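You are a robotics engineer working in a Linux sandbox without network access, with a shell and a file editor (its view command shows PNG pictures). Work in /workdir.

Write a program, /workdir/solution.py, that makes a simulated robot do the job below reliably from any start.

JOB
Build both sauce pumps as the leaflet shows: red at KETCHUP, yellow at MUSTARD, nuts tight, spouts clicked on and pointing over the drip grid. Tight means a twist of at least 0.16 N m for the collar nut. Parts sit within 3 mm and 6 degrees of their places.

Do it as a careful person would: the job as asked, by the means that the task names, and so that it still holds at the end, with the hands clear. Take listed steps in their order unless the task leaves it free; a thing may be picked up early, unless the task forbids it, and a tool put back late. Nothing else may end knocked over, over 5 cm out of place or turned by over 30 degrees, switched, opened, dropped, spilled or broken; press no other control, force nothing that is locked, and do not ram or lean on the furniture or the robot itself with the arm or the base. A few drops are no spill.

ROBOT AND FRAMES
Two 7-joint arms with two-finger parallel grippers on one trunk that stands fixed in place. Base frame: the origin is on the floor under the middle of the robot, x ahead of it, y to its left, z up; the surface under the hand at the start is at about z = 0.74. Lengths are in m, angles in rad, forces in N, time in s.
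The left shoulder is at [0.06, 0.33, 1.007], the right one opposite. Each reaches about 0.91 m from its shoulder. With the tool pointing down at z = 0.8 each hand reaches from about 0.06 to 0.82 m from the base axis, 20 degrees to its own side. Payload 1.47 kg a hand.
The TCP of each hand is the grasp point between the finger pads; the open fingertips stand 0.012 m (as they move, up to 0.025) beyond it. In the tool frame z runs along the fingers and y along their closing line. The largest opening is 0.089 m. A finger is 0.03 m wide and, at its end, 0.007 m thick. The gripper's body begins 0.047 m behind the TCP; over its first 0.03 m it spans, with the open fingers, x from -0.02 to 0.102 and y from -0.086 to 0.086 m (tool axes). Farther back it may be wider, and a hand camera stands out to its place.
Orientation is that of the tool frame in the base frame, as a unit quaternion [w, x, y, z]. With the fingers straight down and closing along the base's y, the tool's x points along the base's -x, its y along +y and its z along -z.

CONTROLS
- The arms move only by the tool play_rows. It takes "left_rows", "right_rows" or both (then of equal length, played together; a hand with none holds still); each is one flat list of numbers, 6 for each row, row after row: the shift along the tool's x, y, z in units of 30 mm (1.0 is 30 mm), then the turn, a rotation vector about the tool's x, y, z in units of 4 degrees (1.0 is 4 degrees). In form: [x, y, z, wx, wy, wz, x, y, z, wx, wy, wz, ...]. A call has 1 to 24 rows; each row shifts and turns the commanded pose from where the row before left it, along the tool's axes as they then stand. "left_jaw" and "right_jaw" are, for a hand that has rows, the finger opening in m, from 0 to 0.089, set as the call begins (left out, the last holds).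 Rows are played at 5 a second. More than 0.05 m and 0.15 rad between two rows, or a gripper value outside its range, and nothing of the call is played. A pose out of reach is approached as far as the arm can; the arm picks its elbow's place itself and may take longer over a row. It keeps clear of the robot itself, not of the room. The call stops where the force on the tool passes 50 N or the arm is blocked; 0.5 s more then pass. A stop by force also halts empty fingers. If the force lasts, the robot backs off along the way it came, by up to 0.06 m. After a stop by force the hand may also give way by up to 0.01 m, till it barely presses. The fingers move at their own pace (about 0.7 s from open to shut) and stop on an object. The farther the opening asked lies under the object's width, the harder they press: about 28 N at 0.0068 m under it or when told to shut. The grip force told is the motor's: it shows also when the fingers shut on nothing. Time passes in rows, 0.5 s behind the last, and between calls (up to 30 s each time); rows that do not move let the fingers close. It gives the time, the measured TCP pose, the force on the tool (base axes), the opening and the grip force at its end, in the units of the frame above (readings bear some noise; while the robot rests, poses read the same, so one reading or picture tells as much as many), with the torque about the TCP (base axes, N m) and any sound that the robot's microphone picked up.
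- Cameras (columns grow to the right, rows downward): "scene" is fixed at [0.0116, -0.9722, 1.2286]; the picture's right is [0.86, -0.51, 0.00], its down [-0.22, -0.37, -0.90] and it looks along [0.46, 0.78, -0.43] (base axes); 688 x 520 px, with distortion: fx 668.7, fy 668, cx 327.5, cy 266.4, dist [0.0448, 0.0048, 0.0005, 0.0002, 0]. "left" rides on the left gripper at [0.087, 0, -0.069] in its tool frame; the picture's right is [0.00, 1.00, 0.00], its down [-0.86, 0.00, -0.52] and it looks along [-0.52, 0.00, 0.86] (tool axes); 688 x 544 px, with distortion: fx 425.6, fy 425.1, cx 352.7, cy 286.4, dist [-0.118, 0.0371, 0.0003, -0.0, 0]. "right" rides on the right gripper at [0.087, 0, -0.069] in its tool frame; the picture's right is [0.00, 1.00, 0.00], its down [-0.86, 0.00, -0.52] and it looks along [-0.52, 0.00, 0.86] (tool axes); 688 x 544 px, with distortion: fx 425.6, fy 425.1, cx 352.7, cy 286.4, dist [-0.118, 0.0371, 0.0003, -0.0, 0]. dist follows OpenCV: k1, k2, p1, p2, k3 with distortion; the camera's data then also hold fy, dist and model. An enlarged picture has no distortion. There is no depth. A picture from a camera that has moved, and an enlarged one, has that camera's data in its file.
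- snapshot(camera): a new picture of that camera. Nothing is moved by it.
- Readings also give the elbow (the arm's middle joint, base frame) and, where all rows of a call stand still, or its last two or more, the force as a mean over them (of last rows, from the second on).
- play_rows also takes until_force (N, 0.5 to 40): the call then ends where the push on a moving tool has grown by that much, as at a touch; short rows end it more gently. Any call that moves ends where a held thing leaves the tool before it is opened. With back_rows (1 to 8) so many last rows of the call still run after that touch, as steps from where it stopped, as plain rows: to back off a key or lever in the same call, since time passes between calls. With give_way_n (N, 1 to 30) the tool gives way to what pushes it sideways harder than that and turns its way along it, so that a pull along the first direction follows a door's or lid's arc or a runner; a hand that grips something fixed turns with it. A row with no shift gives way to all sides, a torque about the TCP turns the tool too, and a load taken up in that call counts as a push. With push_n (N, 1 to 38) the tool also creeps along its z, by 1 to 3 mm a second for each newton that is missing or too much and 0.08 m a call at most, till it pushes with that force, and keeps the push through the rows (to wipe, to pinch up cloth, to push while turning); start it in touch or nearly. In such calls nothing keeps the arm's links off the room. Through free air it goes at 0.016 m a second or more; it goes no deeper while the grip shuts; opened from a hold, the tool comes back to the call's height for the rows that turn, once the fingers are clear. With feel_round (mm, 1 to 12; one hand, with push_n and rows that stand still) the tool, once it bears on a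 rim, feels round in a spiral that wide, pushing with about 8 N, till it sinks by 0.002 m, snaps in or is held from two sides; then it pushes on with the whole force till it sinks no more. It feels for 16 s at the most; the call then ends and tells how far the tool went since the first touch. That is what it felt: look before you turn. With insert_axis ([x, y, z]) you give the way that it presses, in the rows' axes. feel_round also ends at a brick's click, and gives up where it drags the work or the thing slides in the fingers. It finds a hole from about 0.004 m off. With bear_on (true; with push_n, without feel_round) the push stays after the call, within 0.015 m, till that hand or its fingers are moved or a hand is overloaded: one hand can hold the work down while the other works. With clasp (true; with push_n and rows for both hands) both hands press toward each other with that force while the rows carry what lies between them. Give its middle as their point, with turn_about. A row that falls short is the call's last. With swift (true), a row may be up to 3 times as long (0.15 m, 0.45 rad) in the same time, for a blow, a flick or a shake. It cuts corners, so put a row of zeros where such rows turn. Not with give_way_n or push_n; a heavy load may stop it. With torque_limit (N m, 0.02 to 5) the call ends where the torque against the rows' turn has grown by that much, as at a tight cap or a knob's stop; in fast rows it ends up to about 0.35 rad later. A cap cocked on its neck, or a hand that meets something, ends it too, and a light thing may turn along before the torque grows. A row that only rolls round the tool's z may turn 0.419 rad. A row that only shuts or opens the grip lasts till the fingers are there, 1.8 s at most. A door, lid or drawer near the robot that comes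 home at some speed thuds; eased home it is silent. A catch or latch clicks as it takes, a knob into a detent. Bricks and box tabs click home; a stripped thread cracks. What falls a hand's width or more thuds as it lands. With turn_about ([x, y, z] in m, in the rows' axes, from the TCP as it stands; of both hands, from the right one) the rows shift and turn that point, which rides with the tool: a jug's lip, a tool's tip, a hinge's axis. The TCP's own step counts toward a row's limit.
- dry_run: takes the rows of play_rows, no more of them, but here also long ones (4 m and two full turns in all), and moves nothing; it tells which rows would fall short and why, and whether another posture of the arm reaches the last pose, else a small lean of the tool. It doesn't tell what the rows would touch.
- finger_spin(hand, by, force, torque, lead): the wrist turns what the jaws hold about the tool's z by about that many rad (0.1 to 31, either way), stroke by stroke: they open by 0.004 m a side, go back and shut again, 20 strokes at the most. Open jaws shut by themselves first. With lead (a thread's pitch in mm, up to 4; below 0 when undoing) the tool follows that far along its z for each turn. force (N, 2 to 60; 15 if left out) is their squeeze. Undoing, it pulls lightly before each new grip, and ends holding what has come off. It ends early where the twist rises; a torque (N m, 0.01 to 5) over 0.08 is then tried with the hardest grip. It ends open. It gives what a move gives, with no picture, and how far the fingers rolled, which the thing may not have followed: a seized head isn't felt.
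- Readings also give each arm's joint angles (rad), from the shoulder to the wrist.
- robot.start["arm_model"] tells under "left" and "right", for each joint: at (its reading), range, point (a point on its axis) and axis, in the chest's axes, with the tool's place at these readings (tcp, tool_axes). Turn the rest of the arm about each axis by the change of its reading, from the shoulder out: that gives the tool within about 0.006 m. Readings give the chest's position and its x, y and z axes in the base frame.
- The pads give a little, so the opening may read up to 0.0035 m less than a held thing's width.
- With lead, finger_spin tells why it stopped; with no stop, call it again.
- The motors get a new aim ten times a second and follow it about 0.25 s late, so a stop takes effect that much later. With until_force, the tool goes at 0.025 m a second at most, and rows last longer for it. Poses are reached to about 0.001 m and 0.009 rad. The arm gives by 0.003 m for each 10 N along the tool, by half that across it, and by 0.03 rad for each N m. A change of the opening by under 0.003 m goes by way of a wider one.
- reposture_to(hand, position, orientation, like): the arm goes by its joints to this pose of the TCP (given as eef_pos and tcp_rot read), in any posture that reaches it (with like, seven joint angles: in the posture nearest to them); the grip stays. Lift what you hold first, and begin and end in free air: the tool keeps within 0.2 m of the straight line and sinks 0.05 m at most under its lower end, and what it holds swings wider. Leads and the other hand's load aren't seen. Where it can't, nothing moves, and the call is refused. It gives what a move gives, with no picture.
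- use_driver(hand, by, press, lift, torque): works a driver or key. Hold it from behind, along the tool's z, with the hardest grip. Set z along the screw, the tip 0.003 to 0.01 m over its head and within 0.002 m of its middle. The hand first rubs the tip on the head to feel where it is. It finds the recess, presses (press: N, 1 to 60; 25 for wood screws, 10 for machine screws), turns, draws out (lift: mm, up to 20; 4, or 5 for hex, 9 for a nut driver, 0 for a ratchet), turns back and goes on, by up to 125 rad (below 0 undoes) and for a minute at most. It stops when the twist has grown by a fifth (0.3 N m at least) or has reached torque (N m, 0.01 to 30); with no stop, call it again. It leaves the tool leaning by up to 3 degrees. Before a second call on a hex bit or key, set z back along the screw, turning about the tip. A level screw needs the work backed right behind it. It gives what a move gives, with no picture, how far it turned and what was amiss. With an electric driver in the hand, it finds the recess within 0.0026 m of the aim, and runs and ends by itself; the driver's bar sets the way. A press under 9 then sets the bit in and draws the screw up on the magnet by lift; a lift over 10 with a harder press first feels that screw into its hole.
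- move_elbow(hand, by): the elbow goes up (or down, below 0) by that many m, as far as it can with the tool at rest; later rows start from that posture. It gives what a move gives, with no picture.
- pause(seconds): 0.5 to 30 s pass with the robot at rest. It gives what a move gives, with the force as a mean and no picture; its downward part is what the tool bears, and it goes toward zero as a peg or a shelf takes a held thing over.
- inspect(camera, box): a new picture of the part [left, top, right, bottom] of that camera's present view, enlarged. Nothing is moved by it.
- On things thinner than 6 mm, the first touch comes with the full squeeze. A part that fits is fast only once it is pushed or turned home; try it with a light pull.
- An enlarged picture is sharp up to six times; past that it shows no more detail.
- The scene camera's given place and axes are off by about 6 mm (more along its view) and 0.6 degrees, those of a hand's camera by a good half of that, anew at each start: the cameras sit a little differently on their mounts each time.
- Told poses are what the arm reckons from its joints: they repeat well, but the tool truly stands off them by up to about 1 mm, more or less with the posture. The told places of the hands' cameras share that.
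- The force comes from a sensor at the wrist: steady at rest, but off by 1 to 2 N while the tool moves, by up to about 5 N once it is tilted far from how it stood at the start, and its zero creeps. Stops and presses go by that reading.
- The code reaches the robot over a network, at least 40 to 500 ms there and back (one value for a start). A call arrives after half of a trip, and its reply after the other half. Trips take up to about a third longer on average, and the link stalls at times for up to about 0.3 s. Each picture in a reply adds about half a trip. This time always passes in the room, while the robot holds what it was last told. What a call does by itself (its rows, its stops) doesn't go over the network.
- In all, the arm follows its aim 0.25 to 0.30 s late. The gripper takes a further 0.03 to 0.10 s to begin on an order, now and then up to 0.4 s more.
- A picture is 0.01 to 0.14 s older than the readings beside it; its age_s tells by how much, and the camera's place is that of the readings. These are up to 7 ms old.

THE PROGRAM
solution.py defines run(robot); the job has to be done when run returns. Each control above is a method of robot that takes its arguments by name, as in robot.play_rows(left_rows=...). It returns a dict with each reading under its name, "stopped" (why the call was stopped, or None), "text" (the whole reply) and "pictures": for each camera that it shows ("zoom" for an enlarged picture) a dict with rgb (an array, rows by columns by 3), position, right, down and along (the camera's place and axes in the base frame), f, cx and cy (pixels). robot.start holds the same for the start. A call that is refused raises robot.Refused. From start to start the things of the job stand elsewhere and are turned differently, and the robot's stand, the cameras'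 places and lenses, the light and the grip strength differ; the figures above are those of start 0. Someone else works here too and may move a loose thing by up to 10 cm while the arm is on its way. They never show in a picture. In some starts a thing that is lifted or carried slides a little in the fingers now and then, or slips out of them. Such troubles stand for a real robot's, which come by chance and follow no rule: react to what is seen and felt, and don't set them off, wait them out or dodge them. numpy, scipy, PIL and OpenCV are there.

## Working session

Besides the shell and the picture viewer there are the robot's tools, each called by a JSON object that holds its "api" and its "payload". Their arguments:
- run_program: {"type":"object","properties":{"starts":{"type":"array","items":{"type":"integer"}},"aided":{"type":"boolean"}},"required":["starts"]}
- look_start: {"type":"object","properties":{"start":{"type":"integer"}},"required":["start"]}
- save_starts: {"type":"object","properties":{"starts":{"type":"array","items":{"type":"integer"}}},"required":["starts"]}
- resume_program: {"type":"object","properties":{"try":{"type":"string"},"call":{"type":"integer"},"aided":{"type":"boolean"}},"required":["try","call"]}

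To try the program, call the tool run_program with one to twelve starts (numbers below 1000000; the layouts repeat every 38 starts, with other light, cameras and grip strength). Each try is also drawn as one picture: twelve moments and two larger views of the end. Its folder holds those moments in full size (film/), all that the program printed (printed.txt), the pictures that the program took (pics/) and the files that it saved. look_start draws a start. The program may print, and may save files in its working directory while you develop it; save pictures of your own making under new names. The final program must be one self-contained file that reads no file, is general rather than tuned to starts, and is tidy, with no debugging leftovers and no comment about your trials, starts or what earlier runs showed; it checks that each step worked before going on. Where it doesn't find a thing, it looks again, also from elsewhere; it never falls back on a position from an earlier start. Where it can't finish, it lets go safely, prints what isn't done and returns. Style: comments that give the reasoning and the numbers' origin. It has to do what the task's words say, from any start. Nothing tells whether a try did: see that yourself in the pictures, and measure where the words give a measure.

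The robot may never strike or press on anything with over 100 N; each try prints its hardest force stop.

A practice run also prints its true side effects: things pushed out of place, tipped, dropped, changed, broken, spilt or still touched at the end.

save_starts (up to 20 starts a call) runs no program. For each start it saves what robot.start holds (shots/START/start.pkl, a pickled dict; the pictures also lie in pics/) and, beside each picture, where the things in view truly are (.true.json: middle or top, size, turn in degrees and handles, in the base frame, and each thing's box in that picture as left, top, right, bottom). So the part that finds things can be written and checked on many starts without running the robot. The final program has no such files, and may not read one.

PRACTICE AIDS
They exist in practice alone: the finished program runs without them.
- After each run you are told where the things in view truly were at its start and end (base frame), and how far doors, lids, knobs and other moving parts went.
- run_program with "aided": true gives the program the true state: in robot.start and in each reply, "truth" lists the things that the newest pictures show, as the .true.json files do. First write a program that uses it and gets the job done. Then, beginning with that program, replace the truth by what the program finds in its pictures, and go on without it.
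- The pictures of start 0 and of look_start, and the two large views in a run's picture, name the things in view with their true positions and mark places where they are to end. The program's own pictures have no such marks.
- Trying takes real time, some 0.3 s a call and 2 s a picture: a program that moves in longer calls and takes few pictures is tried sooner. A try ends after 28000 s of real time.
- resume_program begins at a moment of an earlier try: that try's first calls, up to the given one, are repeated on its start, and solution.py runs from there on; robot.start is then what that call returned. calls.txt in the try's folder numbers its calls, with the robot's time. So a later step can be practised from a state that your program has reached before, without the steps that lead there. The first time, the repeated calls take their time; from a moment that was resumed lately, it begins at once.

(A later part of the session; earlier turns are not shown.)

```bash
cd /workdir; cat src/c_vision.py
```

```text
# ---------------------------------------------------------------- pictures

CAMERA = np.array([0.087, 0.0, -0.069])  # the hand camera's place in the tool frame
CAMERA_TILT = 0.545                      # the tool's tilt at which that camera looks straight down


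def fingertip(width):
    """How far the fingertips stand beyond the TCP: they swing on 55 mm links, from 12 mm
    when open to 25 mm when shut."""
    return np.sqrt(0.055 ** 2 - (width / 2 - 0.0089) ** 2) - 0.0296


def finger_solids(width):
    """Both fingers in the tool frame; each thickens in steps from its 7 mm tip."""
    tip, half = fingertip(width) / MM, width / 2 / MM
    steps = ((0, 7, -12, 0), (0, 14, -42, -10), (0, 24, -60, -38), (5, 42, -75, -52))
    return [block((-15, 15), (side * (half + inner), side * (half + outer)), (tip + back, tip + front))
            for side in (-1, 1) for inner, outer, back, front in steps]


class View:
    """A picture with its camera.  mount corrects the camera's told pose, in its own axes."""

    def __init__(self, picture, mount):
        self.rgb = picture['rgb']
        # The table and the steel are grey, so their tint is the camera's colour cast.
        coarse = self.rgb[::8, ::8].reshape(-1, 3).astype(np.float32)
        grey = coarse[is_colour('pale', coarse) & (coarse.max(1) < 250)]
        self.balance = np.median(grey.mean(1, keepdims=True) / grey, axis=0) if len(grey) > 200 else 1.0
        self.told = Pose(picture['position'], np.c_[picture['right'], picture['down'], picture['along']])
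        self.focal = np.array([picture['f'], picture.get('fy', picture['f'])])
        self.centre = np.array([picture['cx'], picture['cy']])
        self.distortion = picture.get('dist', np.zeros(5))
        self.clear = np.full(self.rgb.shape[:2], 255, np.uint8)
        self.remount(mount)

    def remount(self, mount):
        self.camera = self.told @ Pose(mount[:3], turn(mount[3:]))
        self.eye = self.camera.p

    def cover(self, solids, pose, margin=0.002):
        """Leave out the pixels behind these solids."""
        for solid in solids:
            pixels = self.project(pose @ solid.corners(margin)).round().astype(np.int32)
            cv2.fillConvexPoly(self.clear, cv2.convexHull(pixels), 0)

    def project(self, points):
        local = (points - self.eye) @ self.camera.R
        depth = np.maximum(local[..., 2], 0.002)
        x, y = local[..., 0] / depth, local[..., 1] / depth
        r2 = np.minimum(x * x + y * y, 2.0)  # the lens model folds back far outside the picture
        k1, k2, p1, p2, _ = self.distortion
        gain = 1 + k1 * r2 + k2 * r2 * r2
        return np.stack([x * gain + 2 * p1 * x * y + p2 * (r2 + 2 * x * x),
                         y * gain + p1 * (r2 + 2 * y * y) + 2 * p2 * x * y], -1) * self.focal + self.centre

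    def rays(self, pixels):
        lens = np.array([[self.focal[0], 0, self.centre[0]], [0, self.focal[1], self.centre[1]], [0, 0, 1]])
        xy = cv2.undistortPoints(np.array(pixels, float)[:, None], lens, np.array(self.distortion, float))[:, 0]
        return unit(np.c_[xy, np.ones(len(xy))]) @ self.camera.R.T

    def sample(self, pixels):
        """Colours at a 2-d array of pixels, and whether they are in clear view."""
        pixels = pixels.astype(np.float32)
        return (cv2.remap(self.rgb, pixels, None, cv2.INTER_LINEAR).astype(np.float32),
                cv2.remap(self.clear, pixels, None, cv2.INTER_LINEAR) > 250)

    def colours(self, points):
        rgb, clear = self.sample(self.project(points)[None])
        return rgb[clear] * self.balance

    def pixel(self, point):
        """A pixel's size at that point."""
        return np.linalg.norm(point - self.eye) / self.focal[0]

    def across(self, edges):
        """Pixels of the edges' points, and the unit vectors across the edges there."""
        pixels = self.project(edges[:, :3])
        along = unit(self.project(edges[:, :3] + 1e-4 * edges[:, 3:]) - pixels)
        return pixels, np.c_[-along[:, 1], along[:, 0]]


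def is_colour(name, rgb):
    """Classes wide enough for the cameras' colour casts and exposures."""
    if rgb.size == 0:
        return np.zeros(rgb.shape[:-1], bool)
    hsv = cv2.cvtColor(rgb.reshape(1, -1, 3).astype(np.float32), cv2.COLOR_RGB2HSV)
    hue, strength, value = np.moveaxis(hsv.reshape(rgb.shape), -1, 0)
    red = ((hue < 12) | (hue > 340)) & (strength > 0.42)
    yellow = (hue > 35) & (hue < 65) & (strength > 0.45)
    teal = (hue > 145) & (hue < 205) & (strength > 0.18)
    return {'red': red, 'yellow': yellow, 'sauce': red | yellow, 'teal': teal,
            'blue': (hue > 205) & (hue < 245) & (strength > 0.4),
            'dark': (value < 125) & ((strength < 0.3) | (value < 45)),
            'pale': (value > 100) & (strength < 0.25) & ~teal,
            'mirror': (value > 60) & (strength < 0.45) & ~teal}[name]


def edge_field(rgb, clear):
    """Edge directions as doubled angles (two channels).  Every clear edge counts about 1,
    however strong; the grain, under 5 grey levels a pixel, counts little."""
    rgb = cv2.GaussianBlur(rgb, (0, 0), 0.7)
    down, right = cv2.Sobel(rgb, -1, 0, 1, scale=0.125), cv2.Sobel(rgb, -1, 1, 0, scale=0.125)
    dd, rr, dr = (cv2.transform(a * b, np.ones((1, 3))) for a, b in ((down, down), (right, right), (down, right)))
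    weight = cv2.erode(clear.astype(np.uint8), np.ones((5, 5), np.uint8)) / (dd + rr + 25)
    return np.stack([(dd - rr) * weight, 2 * dr * weight], -1)


def doubled(down, right):
    return np.stack([down * down - right * right, 2 * down * right], -1)


def scan(views, shape, poses, shifts, step):
    """Of all these poses, each with all these shifts, the one whose outline fits best."""
    scores = np.zeros((len(poses), len(shifts)))
    for view in views:
        scale = min(1.0, view.pixel(poses[0].p) / (0.7 * step))  # edges as broad as the step
        small = [cv2.resize(a, None, fx=scale, fy=scale, interpolation=cv2.INTER_AREA) for a in (view.rgb, view.clear)]
        field = edge_field(small[0].astype(np.float32), small[1] > 250)
        for score, pose in zip(scores, poses):
            edges = shape.outline(pose, view.eye)
            edges = edges[::len(edges) // 200 + 1]
            normal = view.across(edges)[1]
            pixels = (view.project(shifts[:, None] + edges[:, :3]) + 0.5) * scale - 0.5
            seen = cv2.remap(field, pixels.astype(np.float32), None, cv2.INTER_LINEAR)
            score += (seen * doubled(normal[:, 1], normal[:, 0])).sum(2).mean(1)
    i, j = np.unravel_index(scores.argmax(), scores.shape)
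    return poses[i].shifted(shifts[j])


def find_edges(view, edges, span):
    """Search span pixels to both sides of each edge point for the picture's own edge.
    Gives its pixels, the normals, where one was found, and where the view is clear."""
    pixels, normal = view.across(edges)
    steps = np.arange(-span - 2.5, span + 2.6, 0.5)
    along = np.c_[normal[:, 1], -normal[:, 0]]
    strips = [view.sample((pixels + side * along)[:, None] + steps[:, None] * normal[:, None]) for side in (-1, 0, 1)]
    clear = np.all([s[1] for s in strips], axis=(0, 2))
    slope = 2 * np.linalg.norm(gaussian_filter1d(np.mean([s[0] for s in strips], 0), 1.4, axis=1, order=1), axis=2)
    inner, at = slope[:, 1:-1], steps[1:-1]
    peak = (inner > slope[:, :-2]) & (inner >= slope[:, 2:]) & (np.abs(at) <= span) & (inner > 3.0)
    best = 1 + (peak * np.sqrt(inner) * np.exp(-(at / span) ** 2)).argmax(1)
    a, b, c = (slope[np.arange(len(slope)), best + k] for k in (-1, 0, 1))
    offset = np.clip(steps[best] + 0.25 * (a - c) / np.minimum(a - 2 * b + c, -1e-6), -span, span)
    return pixels + offset[:, None] * normal, normal, clear & peak.any(1), clear


def fit(views, shape, pose, leeway, pivot=None):
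    """Refine a pose until its outline lies on the pictures' edges.  leeway says how far it
    may well be off: three shifts and three turns, in the frame pivot.  Gives the pose and,
    for each view, the share of the outline that was found within a pixel or 0.3 mm."""
    pivot = pivot or Pose(pose.p)
    local, x, firmness = pivot.inverse() @ pose, np.zeros(6), 1 / (np.array(leeway) + 1e-7) ** 2
    for span in (4, 3, 2, 2, 2):
        normal_matrix, pull, shares = np.diag(firmness), -firmness * x, []
        for view in views:
            edges = shape.outline(pose, view.eye)
            found, normal, hit, clear = find_edges(view, edges, span)
            points = edges[:, :3]
            pixels = view.project(points)
            miss = ((found - pixels) * normal).sum(1)
            motions = list(pivot.R.T) + [np.cross(axis, points - pivot.p) for axis in pivot.R.T]
            J = np.stack([((view.project(points + 1e-5 * m) - pixels) * normal).sum(1) for m in motions], 1) / 1e-5
            weight = hit / (1 + (miss / (0.3 * span)) ** 2)
            normal_matrix, pull = normal_matrix + J.T @ (J * weight[:, None]), pull + J.T @ (weight * miss)
            close = np.abs(miss) < max(1, 0.0003 / view.pixel(points.mean(0)))
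            shares.append((hit & close).sum() / max(clear.sum(), 0.5 * len(clear)))
        x = x + np.linalg.solve(normal_matrix, pull)
        pose = pivot @ Pose(x[:3], turn(x[3:])) @ local
    return pose, np.array(shares)



class Likeness:
    """The edges of a held part just where one picture showed them.  pose fits the shape to
    that picture; known is where the part was, and the frame in which they are kept."""

    def __init__(self, view, shape, pose, known):
        edges = shape.outline(pose, view.eye)
        found, _, hit, _ = find_edges(view, edges, 3)
        points = view.eye + view.rays(found) * np.linalg.norm(edges[:, :3] - view.eye, axis=1, keepdims=True)
        self.rows = np.c_[known.inverse() @ points, edges[:, 3:] @ known.R][hit]

    def outline(self, pose, eye):
        return np.c_[pose @ self.rows[:, :3], self.rows[:, 3:] @ pose.R.T]
```

```bash
cd /workdir; cat src/d_plan.py src/e_bench.py
```

```text
class Plan:
    """Many pictures laid onto level planes and merged: only what lies in a plane comes out
    sharp there.  Rows run along x and columns along y, from the corner low to high."""

    def __init__(self, views, low, high, step):
        self.views, self.low, self.step = views, np.array(low[:2]), step
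        self.size = [cv2.getOptimalDFTSize(int(n)) for n in (np.array(high[:2]) - self.low) / step]
        self.spectra = {}

    def point(self, cell, z=TABLE):
        return np.r_[self.low + np.array(cell) * self.step, z]

    def cell(self, points):
        return ((points[..., :2] - self.low) / self.step).round().astype(int)

    def merged(self, z):
        """The views' mean edge field in a plane; the steeper a view, the more it counts."""
        total, weights = np.zeros(self.size, np.complex64), np.full(self.size, 0.02, np.float32)
        for view in self.views:
            first = np.maximum(self.cell(view.eye - 0.33), 0)
            count = (np.minimum(self.cell(view.eye + 0.33), self.size) - first) // 4
            if count.min() < 2:
                continue
            # Projecting every fourth cell and interpolating is as exact and much faster.
            xs, ys = (self.low[k] + (first[k] + 1.5 + 4 * np.arange(count[k])) * self.step for k in (0, 1))
            points = lattice(xs, ys, [z]).reshape(*count, 3)
            steep = np.exp(-(apart(points, view.eye) / 0.22) ** 2)
            fine = cv2.resize(np.dstack([view.project(points), steep]).astype(np.float32), None, fx=4, fy=4)
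            rgb, clear = view.sample(fine[..., :2])
            window = np.s_[first[0]:first[0] + 4 * count[0], first[1]:first[1] + 4 * count[1]]
            total[window] += edge_field(rgb, clear).view(np.complex64)[..., 0] * fine[..., 2] * clear
            weights[window] += fine[..., 2] * clear
        return total / weights

    def spectrum(self, layer):
        """The Fourier transform of the merged edges in one of the planes, 4 mm apart."""
        if layer not in self.spectra:
            self.spectra[layer] = fft2(self.merged(TABLE + 0.002 + 0.004 * layer))
        return self.spectra[layer]

    def score(self, shape, pose):
        """For every cell, how well the shape's outline from above fits there, in that pose."""
        edges = shape.outline(pose, pose.p + 0.45 * UP)
        edges = edges[np.abs(edges[:, 5]) < 0.7]
        cells = ((edges[:, :2] - pose.p[:2]) / self.step).round().astype(int)
        normals = doubled(edges[:, 4], -edges[:, 3]) @ [1, 1j]
        layers, total = ((edges[:, 2] - TABLE - 0.002) / 0.004).round(), 0
        for layer in np.unique(layers):
            template = np.zeros(self.size, np.complex64)
            np.add.at(template, tuple(cells[layers == layer].T), normals[layers == layer])
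            total = total + self.spectrum(layer) * fft2(template).conj()
        return ifft2(total).real / len(edges)

    def peaks(self, score, count):
        """The cells of the highest local maxima."""
        cells = np.argwhere((score >= cv2.dilate(score, np.ones((15, 15), np.uint8))) & (score > 0.05))
        return cells[np.argsort(-score[tuple(cells.T)])[:count]]


def sight_jars(views):
    """Where single pictures show a jar of each colour best; good to about 8 mm."""
    shape, best = SHAPES['jar'], {}
    for view in views:
        plan = Plan([view], view.eye - 0.25, view.eye + 0.25, 0.0024)
        score = plan.score(shape, Pose([0, 0, TABLE + 0.002]))
        for cell in plan.peaks(score, 3):
            pose = Pose(plan.point(cell, TABLE + 0.002))
            colour, merit = colour_of([view], shape, pose, 0.4), score[tuple(cell)] - apart(pose.p, view.eye)
            if colour and merit > best.get(colour, (0.1,))[0]:
                best[colour] = merit, pose
    log('jars', best)  #DBG
    return [pose for _, pose in best.values()]


def calibrate(near, far, jar):
    """The camera's true seat on the hand, from views of one jar.  The near views differ by
    a roll of the wrist alone; in the far ones the arm's own error of up to 1 mm is allowed for.
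    Gives the mount and the share of the jar's outline that it explains in the near views."""
    shape, sightings = SHAPES['jar'], []
    for view in near + far:
        shifts = lattice(spread(0.014, 0.002), spread(0.014, 0.002), spread(0.012, 0.004))
        pose = scan([view], shape, [jar], shifts, 0.002)
        pose = scan([view], shape, [pose], lattice(*[spread(0.002, 0.0005)] * 2, spread(0.004, 0.001)), 0.0005)
        pose, share = fit([view], shape, pose, [0.01, 0.01, 0.005, 0, 0, 0])
        edges = shape.outline(pose, view.eye)
        found, normal, hit, _ = find_edges(view, edges, 1.5)
        if share[0] > 0.5:
            sightings.append((view, edges[hit, :3] - pose.p + jar.p, found[hit], normal[hit]))
    if sum(s[0] in near for s in sightings) < len(near):
        return np.zeros(6), 0.0
    slack = np.repeat([0.00015 if s[0] in near else 0.0006 for s in sightings], 3)

    def misses(x):
        mount, foot, shifts = x[:6] * MM, np.r_[x[6:8], 0] * MM, x[8:] * MM
        out = []
        for (view, points, found, normal), shift in zip(sightings, shifts.reshape(-1, 3)):
            view.remount(mount)
            out.append(((view.project(points + foot + shift) - found) * normal).sum(1))
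        return np.concatenate(out + [mount / 0.006, shifts / slack])  # 6 mm and 6 mrad, as told

    best = least_squares(misses, np.zeros(8 + len(slack)))
    count = sum(len(s[1]) for s in sightings if s[0] in near)
    return best.x[:6] * MM, np.mean(np.abs(best.fun[:count]) < 1) * (np.abs(best.x[8:8 + 3 * len(near)]).max() < 1)


# ---------------------------------------------------------------- what stands where

WANTED = {'stand': 1, 'grid': 1, 'jar': 2, 'lid': 2, 'spout': 2, 'nut': 2, 'plunger': 2, 'ring': 2,
          'cylinder': 2, 'spring': 2, 'ball': 2}  # the plainest things first
# The turn after which a thing looks the same again; all others are round.
PERIOD = {'tray': np.pi, 'stand': 2 * np.pi, 'grid': np.pi, 'spout': 2 * np.pi}
ON_FLOOR = [0.01, 0.01, 0, 0, 0, 0.1]  # the leeway of a thing that rests on a level surface


class Thing:
    def __init__(self, kind, pose, colour=None, shape=None):
        self.kind, self.pose, self.colour = kind, pose, colour
        self.shape = shape or SHAPES[kind]
        self.pump = None  # the pump that it has been built into

    def __str__(self):
        return f'{self.colour} {self.kind}' if self.colour else self.kind

    @property
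    def middle(self):
        return self.pose @ (self.shape.height / 2 * UP)

    def columns(self, pose=None):
        """Its solids as upright columns with rounded outlines, rows of
        [x, y, yaw, half length, half width, rounding, top]."""
        pose, rows = pose or self.pose, []
        for solid in self.shape.solids:
            corners, own = pose @ solid.corners(), pose @ solid.pose
            if solid.is_round and abs(own.R[2, 2]) > 0.99:
                rows.append([*own.p[:2], 0, 0, 0, solid.half[0], corners[:, 2].max()])
            else:
                middle, size, angle = cv2.minAreaRect(corners[:, :2].astype(np.float32))
                rows.append([*middle, np.radians(angle), size[0] / 2, size[1] / 2, 0, corners[:, 2].max()])
        return np.array(rows)


def sideways(points, columns):
    """Distances from above between each point and each column; below 0 inside."""
    dx, dy = points[..., 0, None] - columns[:, 0], points[..., 1, None] - columns[:, 1]
    c, s = np.cos(columns[:, 2]), np.sin(columns[:, 2])
    a, b = np.abs(c * dx + s * dy) - columns[:, 3], np.abs(c * dy - s * dx) - columns[:, 4]
    return np.hypot(np.maximum(a, 0), np.maximum(b, 0)) + np.minimum(np.maximum(a, b), 0) - columns[:, 5]


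def gap(points, columns):
    """How near the points come to the columns, up to 30 mm."""
    middle = points.mean(0)
    columns = columns[(columns[:, 6] > points[:, 2].min() - 0.03)
                      & (sideways(middle, columns) < apart(points, middle).max() + 0.03)]
    points = points[points[:, 2] < columns[:, 6].max(initial=0) + 0.03]
    distances = np.hypot(np.maximum(sideways(points, columns), 0), np.maximum(points[:, 2:] - columns[:, 6], 0))
    return distances.min(initial=0.03)


def colour_of(views, shape, pose, share=0.5):
    """Which of the shape's colours its skin shows there; None if it shows none of them."""
    if shape.colour is None:
        return 'any'
    skin, best = np.concatenate(shape.skin), (share, None)
    for name in ('red', 'yellow') if shape.colour == 'sauce' else (shape.colour,):
        seen = [v.colours(pose @ shape.visible(skin, pose.inverse() @ v.eye)[:, :3]) for v in views]
        shares = sorted(is_colour(name, rgb).mean() for rgb in seen if len(rgb) > 5)
        if shares and np.mean(shares[-2:]) > best[0]:
            best = np.mean(shares[-2:]), name
    return best[1]


def is_on_table(views, shape, pose):
    """Whether table or tray shows round about, not the room's floor or the robot's base."""
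    reach = apart(pose @ shape.corners, pose.p).max() + 0.008
    around = np.r_[pose.p[:2], TABLE] + reach * level(np.arange(24) * np.pi / 12)
    rgb = np.concatenate([v.colours(around) for v in views[:2]])
    return (is_colour('pale', rgb) | is_colour('teal', rgb)).sum() > 0.4 * len(rgb)


def find_leaflet(views):
    """The leaflet as a staircase of blocks under the slanted plane that its print lies in."""
    sift, points = cv2.SIFT_create(1200), [np.zeros((0, 3))]
    marks = [(v, *sift.detectAndCompute(cv2.cvtColor(v.rgb, cv2.COLOR_RGB2GRAY), v.clear)) for v in views]
    for i, (a, keys_a, looks_a) in enumerate(marks):
        for b, keys_b, looks_b in marks[:i]:
            if not 0.1 < apart(a.eye, b.eye) < 0.32 or min(len(keys_a), len(keys_b)) < 2:
                continue
            pairs = [m for m, n in cv2.BFMatcher().knnMatch(looks_a, looks_b, k=2) if m.distance < 0.75 * n.distance]
            if pairs:
                u, v = a.rays([keys_a[m.queryIdx].pt for m in pairs]), b.rays([keys_b[m.trainIdx].pt for m in pairs])
                normal = np.cross(u, v)
                depth = (np.cross(b.eye - a.eye, v) * normal).sum(1) / ((normal ** 2).sum(1) + 1e-12)
                meet = (np.abs(unit(normal) @ (b.eye - a.eye)) < 0.003) & (depth > 0.1) & (depth < 0.8)
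                points.append((a.eye + depth[:, None] * u)[meet])
    points = np.concatenate(points)
    points = points[(points[:, 2] > TABLE + 0.02) & (np.abs(points[:, 1]) < 0.5)]
    chance, board = np.random.default_rng(0), points[:0]
    for a, b, c in chance.choice(points, (2000, 3)) if len(points) else ():
        normal = unit(np.cross(b - a, c - a))
        near = np.abs((points - a) @ normal) < 0.004
        if 0.25 < abs(normal[2]) < 0.85 and near.sum() > len(board):
            board = points[near]
    if len(board) < 25:
        return None
    normal = np.linalg.svd(board - board.mean(0), full_matrices=False)[2][2]
    normal *= np.sign(normal[2])
    slope = np.hypot(normal[0], normal[1]) / normal[2]
    pose = Pose(board.mean(0), turn(compass(-normal) * UP))
    pose = Pose(pose @ [(TABLE - pose.p[2]) / slope, 0, TABLE - pose.p[2]], pose.R)
    local = pose.inverse() @ board / MM
    log('leaflet', len(points), len(board), pose, round(slope, 2), np.percentile(local, [0, 1, 99, 100], axis=0).round().T.tolist())  #DBG
    across = np.percentile(local[:, 1], [1, 99]) + [-25, 25]  # the print ends short of the board's sides
    tops = np.arange(20, 281, 20)                             # the board is about 270 mm high
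    steps = [block(((top - 20) / slope - 5, 280 / slope + 40), across, (0, top)) for top in tops]
    return Thing('leaflet', pose, shape=Shape(steps, []))


class Bench:
    """All that is known to stand on the table."""

    def __init__(self, things=()):
        self.things = list(things)

    def all(self, *kinds):
        return [t for t in self.things if t.kind in kinds]

    def missing(self):
        return [kind for kind, count in WANTED.items() if len(self.all(kind)) < count]

    def columns(self, spare=()):
        return np.concatenate([np.zeros((0, 7))] + [t.columns() for t in self.things if t not in spare])

    def floor(self, point):
        on_tray = any((np.abs(t.pose.inverse() @ point)[:2] < [0.127, 0.167]).all() for t in self.all('tray'))
        return TRAY_FLOOR if on_tray else TABLE

    def as_seen(self, thing, focus):
        """The thing's shape, cut down to its edges near a point and screened by its neighbours."""
        shape, inward = copy(thing.shape), thing.pose.inverse()
        shape.edges = [rows[apart(thing.pose @ rows[:, :3], focus) < 0.1] for rows in shape.edges]
        shape.solids = shape.solids + [Solid(inward @ t.pose @ s.pose, s.half, s.is_round)
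                                       for t in self.things if t is not thing for s in t.shape.solids
                                       if apart(t.pose @ s.pose.p, focus) < 0.08 + s.half[:2].max()]
        return shape

    def is_taken(self, kind, pose):
        """Whether a known thing already fills the place."""
        if kind == 'tray':
            return any(apart(t.pose.p, pose.p) < 0.25 for t in self.all('tray'))
        middle = pose @ (SHAPES[kind].height / 2 * UP)
        return bool((sideways(middle, self.columns(spare=self.all('tray'))) < 0).any())

    def views_of(self, views, point, count=4):
        """The views that show a point most steeply, with no known thing in front of it."""
        columns, showing = self.columns(spare=self.all('tray')), []
        for view in sorted(views, key=lambda v: apart(v.eye, point)):
            sight = point + np.linspace(0.02, 0.6, 40)[:, None] * (view.eye - point)
            if len(view.colours(point[None])) and not ((sideways(sight, columns) < 0) & (sight[:, 2:] < columns[:, 6])).any():
                showing.append(view)
            if len(showing) == count:
                break
        return showing

    def candidates(self, plan, kind, rests):
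        """The likeliest poses in the plan, out of these ways of resting turned to every yaw."""
        shape = SHAPES[kind]
        best, which, poses = np.zeros(plan.size, np.float32), np.zeros(plan.size, int), []
        for rest, period in rests:
            # From one yaw to the next, the thing's far ends move by about four cells.
            count = max(1, int(period * apart(rest @ shape.corners, np.zeros(3)).max() / (4 * plan.step)))
            for yaw in np.arange(count) * period / count:
                poses.append(Pose([0, 0, TABLE + 0.002], turn(yaw * UP)) @ rest)
                score = plan.score(shape, poses[-1])
                which[score > best] = len(poses) - 1
                best = np.maximum(best, score)
        for cell in plan.peaks(best, 400):
            pose = poses[which[tuple(cell)]]
            spot = plan.point(cell, pose.p[2] - 0.002)
            yield Pose(spot + (self.floor(spot) - TABLE) * UP, pose.R), best[tuple(cell)]

    def confirm(self, views, kind, pose):
        """Fit a candidate to the views.  Gives how well the two best of them agree, and the thing."""
        views = [] if self.is_taken(kind, pose) else self.views_of(views, pose @ (SHAPES[kind].height * UP))
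        if len(views) < 2 or not colour_of(views, SHAPES[kind], pose, 0.25):
            return 0.0, None
        if SHAPES[kind].colour != 'sauce' and not is_on_table(views, SHAPES[kind], pose):
            return 0.0, None
        options = [(SHAPES[kind], pose)]
        if kind == 'tray':
            options = [(tray(side), pose.turned(a * UP, pose.p)) for side in (-1, 1) for a in (0, np.pi)]
        if kind == 'ball' and (sideways(pose.p, self.columns()) < -0.003).any():  # on its cup, 5 mm higher
            options = [(SHAPES[kind], pose.shifted(0.005 * UP))]
        results = []
        for shape, start in options:
            yaws = spread(0.04, 0.02) if kind in PERIOD else [0.0]
            shifts = lattice(spread(0.003, 0.001), spread(0.003, 0.001), [0])
            start = scan(views[:3], shape, [start.turned(a * UP, start.p) for a in yaws], shifts, 0.001)
            fitted, shares = fit(views, shape, start, ON_FLOOR)
            colour = colour_of(views, shape, fitted)
            thing = Thing(kind, fitted, colour if shape.colour == 'sauce' else None, shape)
            results.append((np.sort(shares)[-2:].mean() * bool(colour), thing))
        return max(results, key=lambda r: r[0])

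    def detect(self, plan, kind, count, rests=None):
        """Add up to count things of a kind, the clearest first.  Gives those added."""
        rests = rests or [(Pose(), PERIOD.get(kind, 0.0))]
        found, added = [], []
        for pose, score in self.candidates(plan, kind, rests):
            agreement, thing = self.confirm(plan.views, kind, pose)
            if thing: found.append((agreement, score, thing))
            clear = sum(f[0] > 0.66 for f in found)  # false ones stay under that
            if len(found) >= (count + 2 if clear >= count else 25) or score < 0.2:
                break
        found.sort(key=lambda f: -f[0] - f[1])
        log('  ', kind, ' '.join(f'{a:.2f}/{s:.2f}' for a, s, t in found[:count + 2]))  #DBG
        for agreement, score, thing in found:
            twin = thing.colour and any(t.colour == thing.colour for t in self.all(kind))
            if agreement > 0.45 and len(added) < count and not twin and not self.is_taken(kind, thing.pose):
                self.things.append(thing)
                added.append(thing)
        return added
```

```bash
cd /workdir; cat src/f_hand.py src/g_planner.py
```

```text
# ---------------------------------------------------------------- the hands

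# Palm, body, motor, camera, its bracket and the wrist, in the tool frame; from the task's
# figures and from pictures of one hand taken by the other.
GRIPPER = [block((-22, 22), (-53, 53), (-77, -47)), block((-34, 34), (-52, 52), (-150, -77)),
           block((-60, -28), (-22, 22), (-124, -78)), block((68, 104), (-22, 22), (-92, -47)),
           block((35, 80), (-12, 12), (-130, -80)), drum(50, -290, -150)]
UPPER_ARM, FOREARM, WRIST, WRIST_OFFSET = 0.298, 0.350, 0.2468, 0.076  # from the arm model
REACH = UPPER_ARM + FOREARM - 0.010  # a straight arm follows its rows badly
MAX_ROLL = 2.75                      # the last joint stops at 3.05 rad


def between(a, b, step=0.04):
    """Poses along the straight way from a to b, each within one row's limit of the last."""
    spin = rotvec(b.R @ a.R.T)
    count = int(max(np.linalg.norm(b.p - a.p) / step, np.linalg.norm(spin) / 0.13)) + 1
    return [Pose(a.p + (b.p - a.p) * s, turn(spin * s) @ a.R) for s in np.arange(1, count + 1) / count]


class Hand:
    """One arm with its gripper and its camera.  All moves start from the measured pose."""

    def __init__(self, robot, side):
        self.robot, self.side = robot, side
        model, chest = robot.start['arm_model'][side], np.array(robot.start['chest position'])
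        self.model_joints, self.limits = np.array(model['at']), np.array(model['range'])
        self.model_pose = Pose(model['tcp'] + chest, np.array(model['tool_axes']).T)
        self.pivots, self.axes = model['point'] + chest, np.array(model['axis'])
        self.shoulder = self.pivots[0]
        self.thing = self.hold = None  # what it holds, and that thing's pose in the tool frame
        self.likeness = None           # that thing's edges as they showed when it was gripped
        self.read(robot.start)
        self.mount = np.zeros(6)
        self.lens = View(robot.start['pictures'][side], self.mount)
        self.camera_seat = self.pose.inverse() @ self.lens.told

    def read(self, reply):
        position, quaternion, force, moment, self.width, joints = (reply[f'{self.side}_{name}'] for name in (
            'eef_pos', 'tcp_rot', 'force', 'moment', 'gripper_width', 'joint angles'))
        self.pose = Pose(position, Rotation.from_quat(np.roll(quaternion, -1)).as_matrix())
        self.force, self.moment, self.joints = np.array(force), np.array(moment), np.array(joints)
        self.stopped, self.text = reply.get('stopped'), reply.get('text', '')

    def call(self, control, **arguments):
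        try:
            reply = getattr(self.robot, control)(**arguments)
        except self.robot.Refused as refusal:
            CALLS[0] += 1; log('REFUSED', control, refusal)  #DBG
            raise Setback(f'the {self.side} arm refused a move: {refusal}') from refusal
        self.read(reply)
        trace(self, control, arguments, reply)  #DBG
        if self.thing and self.width < 0.5 * GRIPS[self.thing.kind].width * MM:
            raise Setback(f'the {self.thing} slipped out of the fingers')
        return reply

    # What the arm can do.

    def forward(self, joints):
        """The tool's pose, and the joints' pivots and axes, at these joint angles."""
        moved, pivots, axes = Pose(), [], []
        for pivot, axis, angle in zip(self.pivots, self.axes, joints - self.model_joints):
            pivots.append(moved @ pivot)
            axes.append(moved.R @ axis)
            moved = moved @ Pose().turned(axis * angle, pivot)
        return moved @ self.model_pose, np.array(pivots), np.array(axes)

    def bearing(self, point):
        return compass(point - self.shoulder)

    def roll(self, pose):
        """About where the last joint stands in that pose."""
        return wrap(self.bearing(pose @ (-WRIST * UP)) - pose.yaw)

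    def wrist(self, pose):
        """Where the forearm ends: beside the tool's axis, on the shoulder's side."""
        point, axis = pose @ (-WRIST * UP), pose.R[:, 2]
        back = self.shoulder - point
        return point + WRIST_OFFSET * unit(back - (back @ axis) * axis)

    def stretch(self, pose):
        return np.linalg.norm(self.wrist(pose) - self.shoulder)

    def reaches(self, pose):
        ahead = pose @ (-WRIST * UP) - self.shoulder
        return (self.stretch(pose) < REACH and abs(self.roll(pose)) < MAX_ROLL
                and np.hypot(ahead[0], ahead[1]) > 0.2 and ahead[0] > 0.1)  # nearer, the elbow is fully bent

    def drawn_in(self, pose):
        """The pose, moved toward the shoulder as far as the arm's reach demands."""
        for _ in range(3):
            pose = pose.shifted(-max(self.stretch(pose) - REACH, 0) * level(self.bearing(self.wrist(pose))))
        return pose

    def posture(self, pose):
        """Joint angles for a pose, with the elbow straight up; None if there are none."""
        sense, free = self.axes[0, 2], [0, 1, 3, 4, 5, 6]
        joints = np.array([sense * self.bearing(self.wrist(pose)), 0, 0, 2.0, 0, 1.1, sense * self.roll(pose)])
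        for _ in range(40):
            now, pivots, axes = self.forward(joints)
            miss = np.r_[pose.p - now.p, 0.3 * rotvec(pose.R @ now.R.T)]
            if np.linalg.norm(miss) < 2e-4:
                return joints if (np.abs(joints - self.limits.mean(1)) < np.ptp(self.limits, axis=1) / 2).all() else None
            J = np.c_[np.cross(axes, now.p - pivots), 0.3 * axes][free].T
            change = J.T @ np.linalg.solve(J @ J.T + 1e-4 * np.eye(6), miss)
            joints[free] += change / max(1.0, np.abs(change).max() / 0.4)
        return None

    def forearm(self, pose):
        """Points along the underside of the forearm, which is about 0.1 m thick."""
        wrist = self.wrist(pose)
        back, length = unit(self.shoulder - wrist), np.linalg.norm(self.shoulder - wrist)
        cosine = min((FOREARM ** 2 + length ** 2 - UPPER_ARM ** 2) / (2 * FOREARM * length), 1.0)
        side = unit(np.cross(back, UP))
        along = turn(np.arccos(cosine) * side) @ back
        belly = [0.055 * (np.sin(a) * side - np.cos(a) * UP) for a in np.linspace(-1.5, 1.5, 7)]
        return (wrist + np.arange(-0.03, 0.25, 0.02)[:, None, None] * along + belly).reshape(-1, 3)

    # Moves.

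    def follow(self, poses, jaw=None, still=1, **options):
        """Play the poses as rows, then so many rows at rest."""
        steps = [a.inverse() @ b for a, b in zip([self.pose] + poses, poses)]
        rows = [np.r_[s.p / 0.03, rotvec(s.R) / np.radians(4)] for s in steps] + [np.zeros(6)] * still
        if jaw is not None:
            options[f'{self.side}_jaw'] = float(jaw)
        for first in range(0, len(rows), 24):
            self.call('play_rows', **{f'{self.side}_rows': np.ravel(rows[first:first + 24]).tolist()}, **options)
            if self.stopped:
                break

    def move(self, pose, jaw=None):
        """A straight move through free air."""
        self.follow([self.drawn_in(p) for p in between(self.pose, pose)], jaw)
        if self.stopped:
            raise Setback(f'the {self.side} hand was stopped: {self.stopped}')

    def settle(self, pose):
        """The arm lands up to 1 mm off; a second, short move takes most of that out."""
        if np.linalg.norm(self.pose.p - pose.p) > 0.0004:
            self.move(pose)

    def lower(self, z, force=4.0):
        """Straight down to that height, or to a touch.  The force reads up to 2 N off in motion."""
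        self.follow(between(self.pose, self.pose.at_height(z), 0.005), until_force=force)
        return bool(self.stopped)

    def swing(self, pose):
        joints = self.posture(pose)
        if joints is None:
            raise Setback(f'the {self.side} arm has no posture for its way')
        self.call('reposture_to', hand=self.side, position=pose.p.tolist(), like=joints.tolist(),
                  orientation=np.roll(Rotation.from_matrix(pose.R).as_quat(), 1).tolist())
        if self.stopped:
            raise Setback(f'the {self.side} hand was stopped: {self.stopped}')

    def set_jaw(self, opening):
        self.follow([], opening, still=4)

    # Pictures.

    def lens_at(self, pose):
        """The camera as it would stand with the tool in that pose."""
        self.lens.told = pose @ self.camera_seat
        self.lens.remount(self.mount)
        return self.lens

    def look(self, points=None):
        """A picture; enlarged round these points if there are any."""
        self.call('pause', seconds=0.5)  # a picture may be 0.14 s older than its camera's pose
        if points is None:
            picture = self.robot.snapshot(camera=self.side)['pictures'][self.side]
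        else:
            size, pixels = np.array(self.lens.rgb.shape[1::-1]), self.lens_at(self.pose).project(points)
            low, high = np.clip([pixels.min(0), pixels.max(0)], 0, size)
            least = 0.00018 / self.lens.pixel(points.mean(0))  # finer pixels show more than the shapes know
            half = size / 2 * np.clip(((high - low) / size).max(), min(least, 1), 1)
            middle = np.clip((low + high) / 2, half, size - half)
            box = [int(round(b)) for b in np.r_[middle - half, middle + half]]
            picture = self.robot.inspect(camera=self.side, box=box)['pictures']['zoom']
        view = View(picture, self.mount)
        view.cover(finger_solids(self.width), self.pose)
        CALLS[0] += 1; keep(self, view, picture); self.call('pause', seconds=0.5) if TRUTH and points is not None else 0  #DBG
        return view


# ---------------------------------------------------------------- choosing grips

# tips: the fingertips' heights over the part's foot; width: what the jaws read on it;
# openings: to get round it; shifts: how far off the pads' middle it may sit, the last being
# how far a leaning hand takes it toward the fingers' low corner; lean: the most it may be
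# inserted with; headings, offsets: the hand's turn on it, and its axis along the closing line.
# Of each choice the first is the safest.
Grip = namedtuple('Grip', 'tips width openings shifts lean headings offsets', defaults=((0, 7, 11), 0.6, (0.0,), (0,)))
GRIPS = {
    'grid': Grip((9,), 32, (35,), (0, 5), 0.45, (np.pi / 2,)),       # by its three middle slats
    'jar': Grip((78,), 5.7, (30, 18), (0, 4), 0.3, (0.0,), (-45, 45)),  # by its wall: it is wider than the jaws
    'lid': Grip((12,), 46, (58, 52)),                                # by its neck
    'cylinder': Grip((99.5,), 32, (44, 38)),                         # above its flange
    'ball': Grip((2,), 16, (28, 21), (0, 7, 12)),
    'spring': Grip((35,), 22.5, (34, 29)),
    'plunger': Grip((80,), 12, (28, 20)),
    'nut': Grip((3,), 43.5, (56, 49)),
    'ring': Grip((2,), 22, (34, 27)),
    'spout': Grip((6, 15), 34, (46, 40), (0, 6), 0.45,               # with its tube between the fingers
                  (0.0, np.pi, -0.45, 0.45, np.pi - 0.45, np.pi + 0.45)),
}
TILTS = (0.0, 0.15, -0.15, 0.3, -0.3, 0.45, -0.45, 0.6, -0.6, 0.75, 0.9)
BODY = np.concatenate([solid.cloud() for solid in GRIPPER])

# A place is a part's pose with how far the hand must rise straight up from it.  A route takes
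# a part between two places in one grasp (the tool's pose in the part's frame), spun at each.
Place = namedtuple('Place', 'pose rise', defaults=(0.04,))
Route = namedtuple('Route', 'cost hand grasp opening first_spin last_spin')


def spun(angle):
    return Pose(R=turn(angle * UP))


def grasps(kind, tilt):
    """The ways to hold an upright part at this tilt, as (cost, grasp, opening)."""
    grip = GRIPS[kind]
    shifts = [-np.sign(tilt) * grip.shifts[-1]] if tilt else sorted({k * s for s in grip.shifts for k in (-1, 1)})
    for tips, shift, heading, offset, opening in product(grip.tips, shifts, grip.headings, grip.offsets, grip.openings):
        height = tips + (15 + shift * np.sign(tilt)) * abs(np.sin(tilt))  # the finger is 30 mm wide
        R = aim(heading, tilt)
        grasp = Pose(height * MM * UP - R @ [shift * MM, offset * MM, fingertip(grip.width * MM)], R)
        cost = (abs(tilt) + 2 * tilt ** 2 + (0.3 if tilt else 0.05 * abs(shift)) + 0.4 * abs(np.sin(2 * heading))
                + 0.7 * grip.openings.index(opening) + 0.3 * grip.tips.index(tips))
        yield cost, grasp, opening * MM


class Planner:
    """Finds poses in which an arm reaches and touches nothing.  Things count as upright
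    columns, so where the hand has room it also has room to come straight down."""

    def __init__(self, bench, hands):
        self.bench, self.hands = bench, hands

    def room(self, hand, opening, part=None, place=None):
        """Gives a function: how near the hand, and what it holds, comes to anything in a pose.
        Working at a thing, the fingers are meant to be near that and the stack that bears it."""
        things = self.bench.things
        tips = [solid.cloud() for solid in finger_solids(opening)]
        at = part and Thing(part.kind, place)
        if at:
            things = [t for t in things if t is not part] + [at]
            near = [t for t in things if t.kind in GRIPS and apart(t.pose.p, at.pose.p) < 0.012]
        else:
            near = []
            tips += [hand.hold @ solid.cloud() for solid in hand.thing.shape.solids] if hand.thing else []
        tips, table = np.concatenate(tips), [[0, 0, 0, 9, 9, 0, TABLE]]
        columns = np.concatenate([table] + [t.columns() for t in things])
        others = np.concatenate([np.zeros((0, 7)) if at else table] + [t.columns() for t in things if t not in near])

        def measure(pose):
            fingers = gap(pose @ tips, others)
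            return fingers and min(fingers, gap(pose @ BODY, columns), gap(hand.forearm(pose), columns))
        return measure

    def best_spin(self, hand, thing, place, grasp, opening, limit=np.inf):
        """The cheapest turn of a grasp about the part's axis, as (cost, spin)."""
        options = []
        for spin in np.arange(0, 2 * np.pi - 0.01, PERIOD.get(thing.kind, np.pi / 12)):
            pose = place.pose @ spun(spin) @ grasp
            top = pose.shifted(place.rise * UP)
            if hand.reaches(pose) and hand.reaches(top):
                stretch = max(hand.stretch(pose), hand.stretch(top))
                options.append((0.1 * abs(hand.roll(pose)) + 15 * max(stretch - 0.59, 0), spin, pose))
        best, room = (limit, None), None
        for cost, spin, pose in sorted(options, key=lambda o: o[0]):
            if cost >= best[0]:
                break
            room = room or self.room(hand, opening, thing, place.pose)
            free = room(pose)
            cost += 3 * max(1 - free / 0.012, 0) ** 2
            if free > 0.0025 and cost < best[0] and hand.posture(pose) is not None:
                best = cost, spin
        return best

    def route(self, thing, start, end, lean=1.0, hands=None):
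        """The cheapest route between two places (or from one, with end None); None if none is."""
        ways = [(*way, hand) for tilt in TILTS if abs(tilt) <= lean for way in grasps(thing.kind, tilt)
                for hand in hands or self.hands]
        best = None
        for cost, grasp, opening, hand in sorted(ways, key=lambda w: w[0]):
            limit, spins = best.cost if best else np.inf, []
            for place in (start, end):
                more, spin = self.best_spin(hand, thing, place, grasp, opening, limit - cost) if place else (0, 0)
                cost, spins = cost + more, spins + [spin]
                if spin is None:
                    break
            else:
                best = Route(cost, hand, grasp, opening, *spins)
        return best

    def blocker(self, thing):
        """The loose neighbour without which a hand could get at the part, if there is one."""
        loose = [t for t in self.bench.things if t.kind in GRIPS and not t.pump and t is not thing]
        for other in sorted(loose, key=lambda t: apart(t.pose.p, thing.pose.p))[:4]:
            without = Planner(Bench(t for t in self.bench.things if t is not other), self.hands)
            if without.route(thing, Place(thing.pose), None) and self.route(other, Place(other.pose), None):
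                return other

    def spots(self, thing, toward):
        """Free places to set a thing down, the handiest first.  All that lies between the
        things on the table is table too."""
        feet = [t.pose @ t.shape.corners for t in self.bench.all('tray', 'stand')] + [[t.pose.p] for t in self.bench.things]
        hull = cv2.convexHull(np.concatenate(feet)[:, :2].astype(np.float32))
        points = lattice(np.arange(0.25, 0.85, 0.02), np.arange(-0.6, 0.6, 0.02), [TABLE])
        points = points[[cv2.pointPolygonTest(hull, tuple(p[:2]), True) > thing.shape.radius + 0.015 for p in points]]
        columns, cloud = self.bench.columns(spare=[thing]), np.concatenate([s.cloud() for s in thing.shape.solids])
        free = sideways(points, columns) - thing.shape.radius
        elbow_room = free[:, columns[:, 6] > TABLE + 0.03].min(1, initial=0.08)
        cost = apart(points, thing.pose.p) + apart(points, toward) - 4 * elbow_room - 4 * free.min(1, initial=0.025)
        chosen = []
        for i in np.argsort(cost):
            if free[i].min() > 0.01 and all(apart(points[i], other) > 0.05 for other in chosen):
                chosen.append(points[i])
                for yaw in np.arange(0, PERIOD.get(thing.kind, 0.1), np.pi / 4):
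                    pose = Pose(points[i]).at_height(self.bench.floor(points[i])) @ spun(yaw)
                    if sideways(pose @ cloud, columns).min() > 0.008:
                        yield Place(pose)

    def relay(self, thing, end, later):
        """A spot and the route to it, from where the planner later can take the part to its end."""
        best = None
        for count, spot in enumerate(self.spots(thing, end.pose.p)):
            first = self.route(thing, Place(thing.pose), spot)
            second = first and later.route(thing, spot, end, GRIPS[thing.kind].lean)
            if second and (not best or first.cost + second.cost < best[0]):
                best = first.cost + second.cost, spot, first
            if count > (8 if best else 40):
                break
        return best
```

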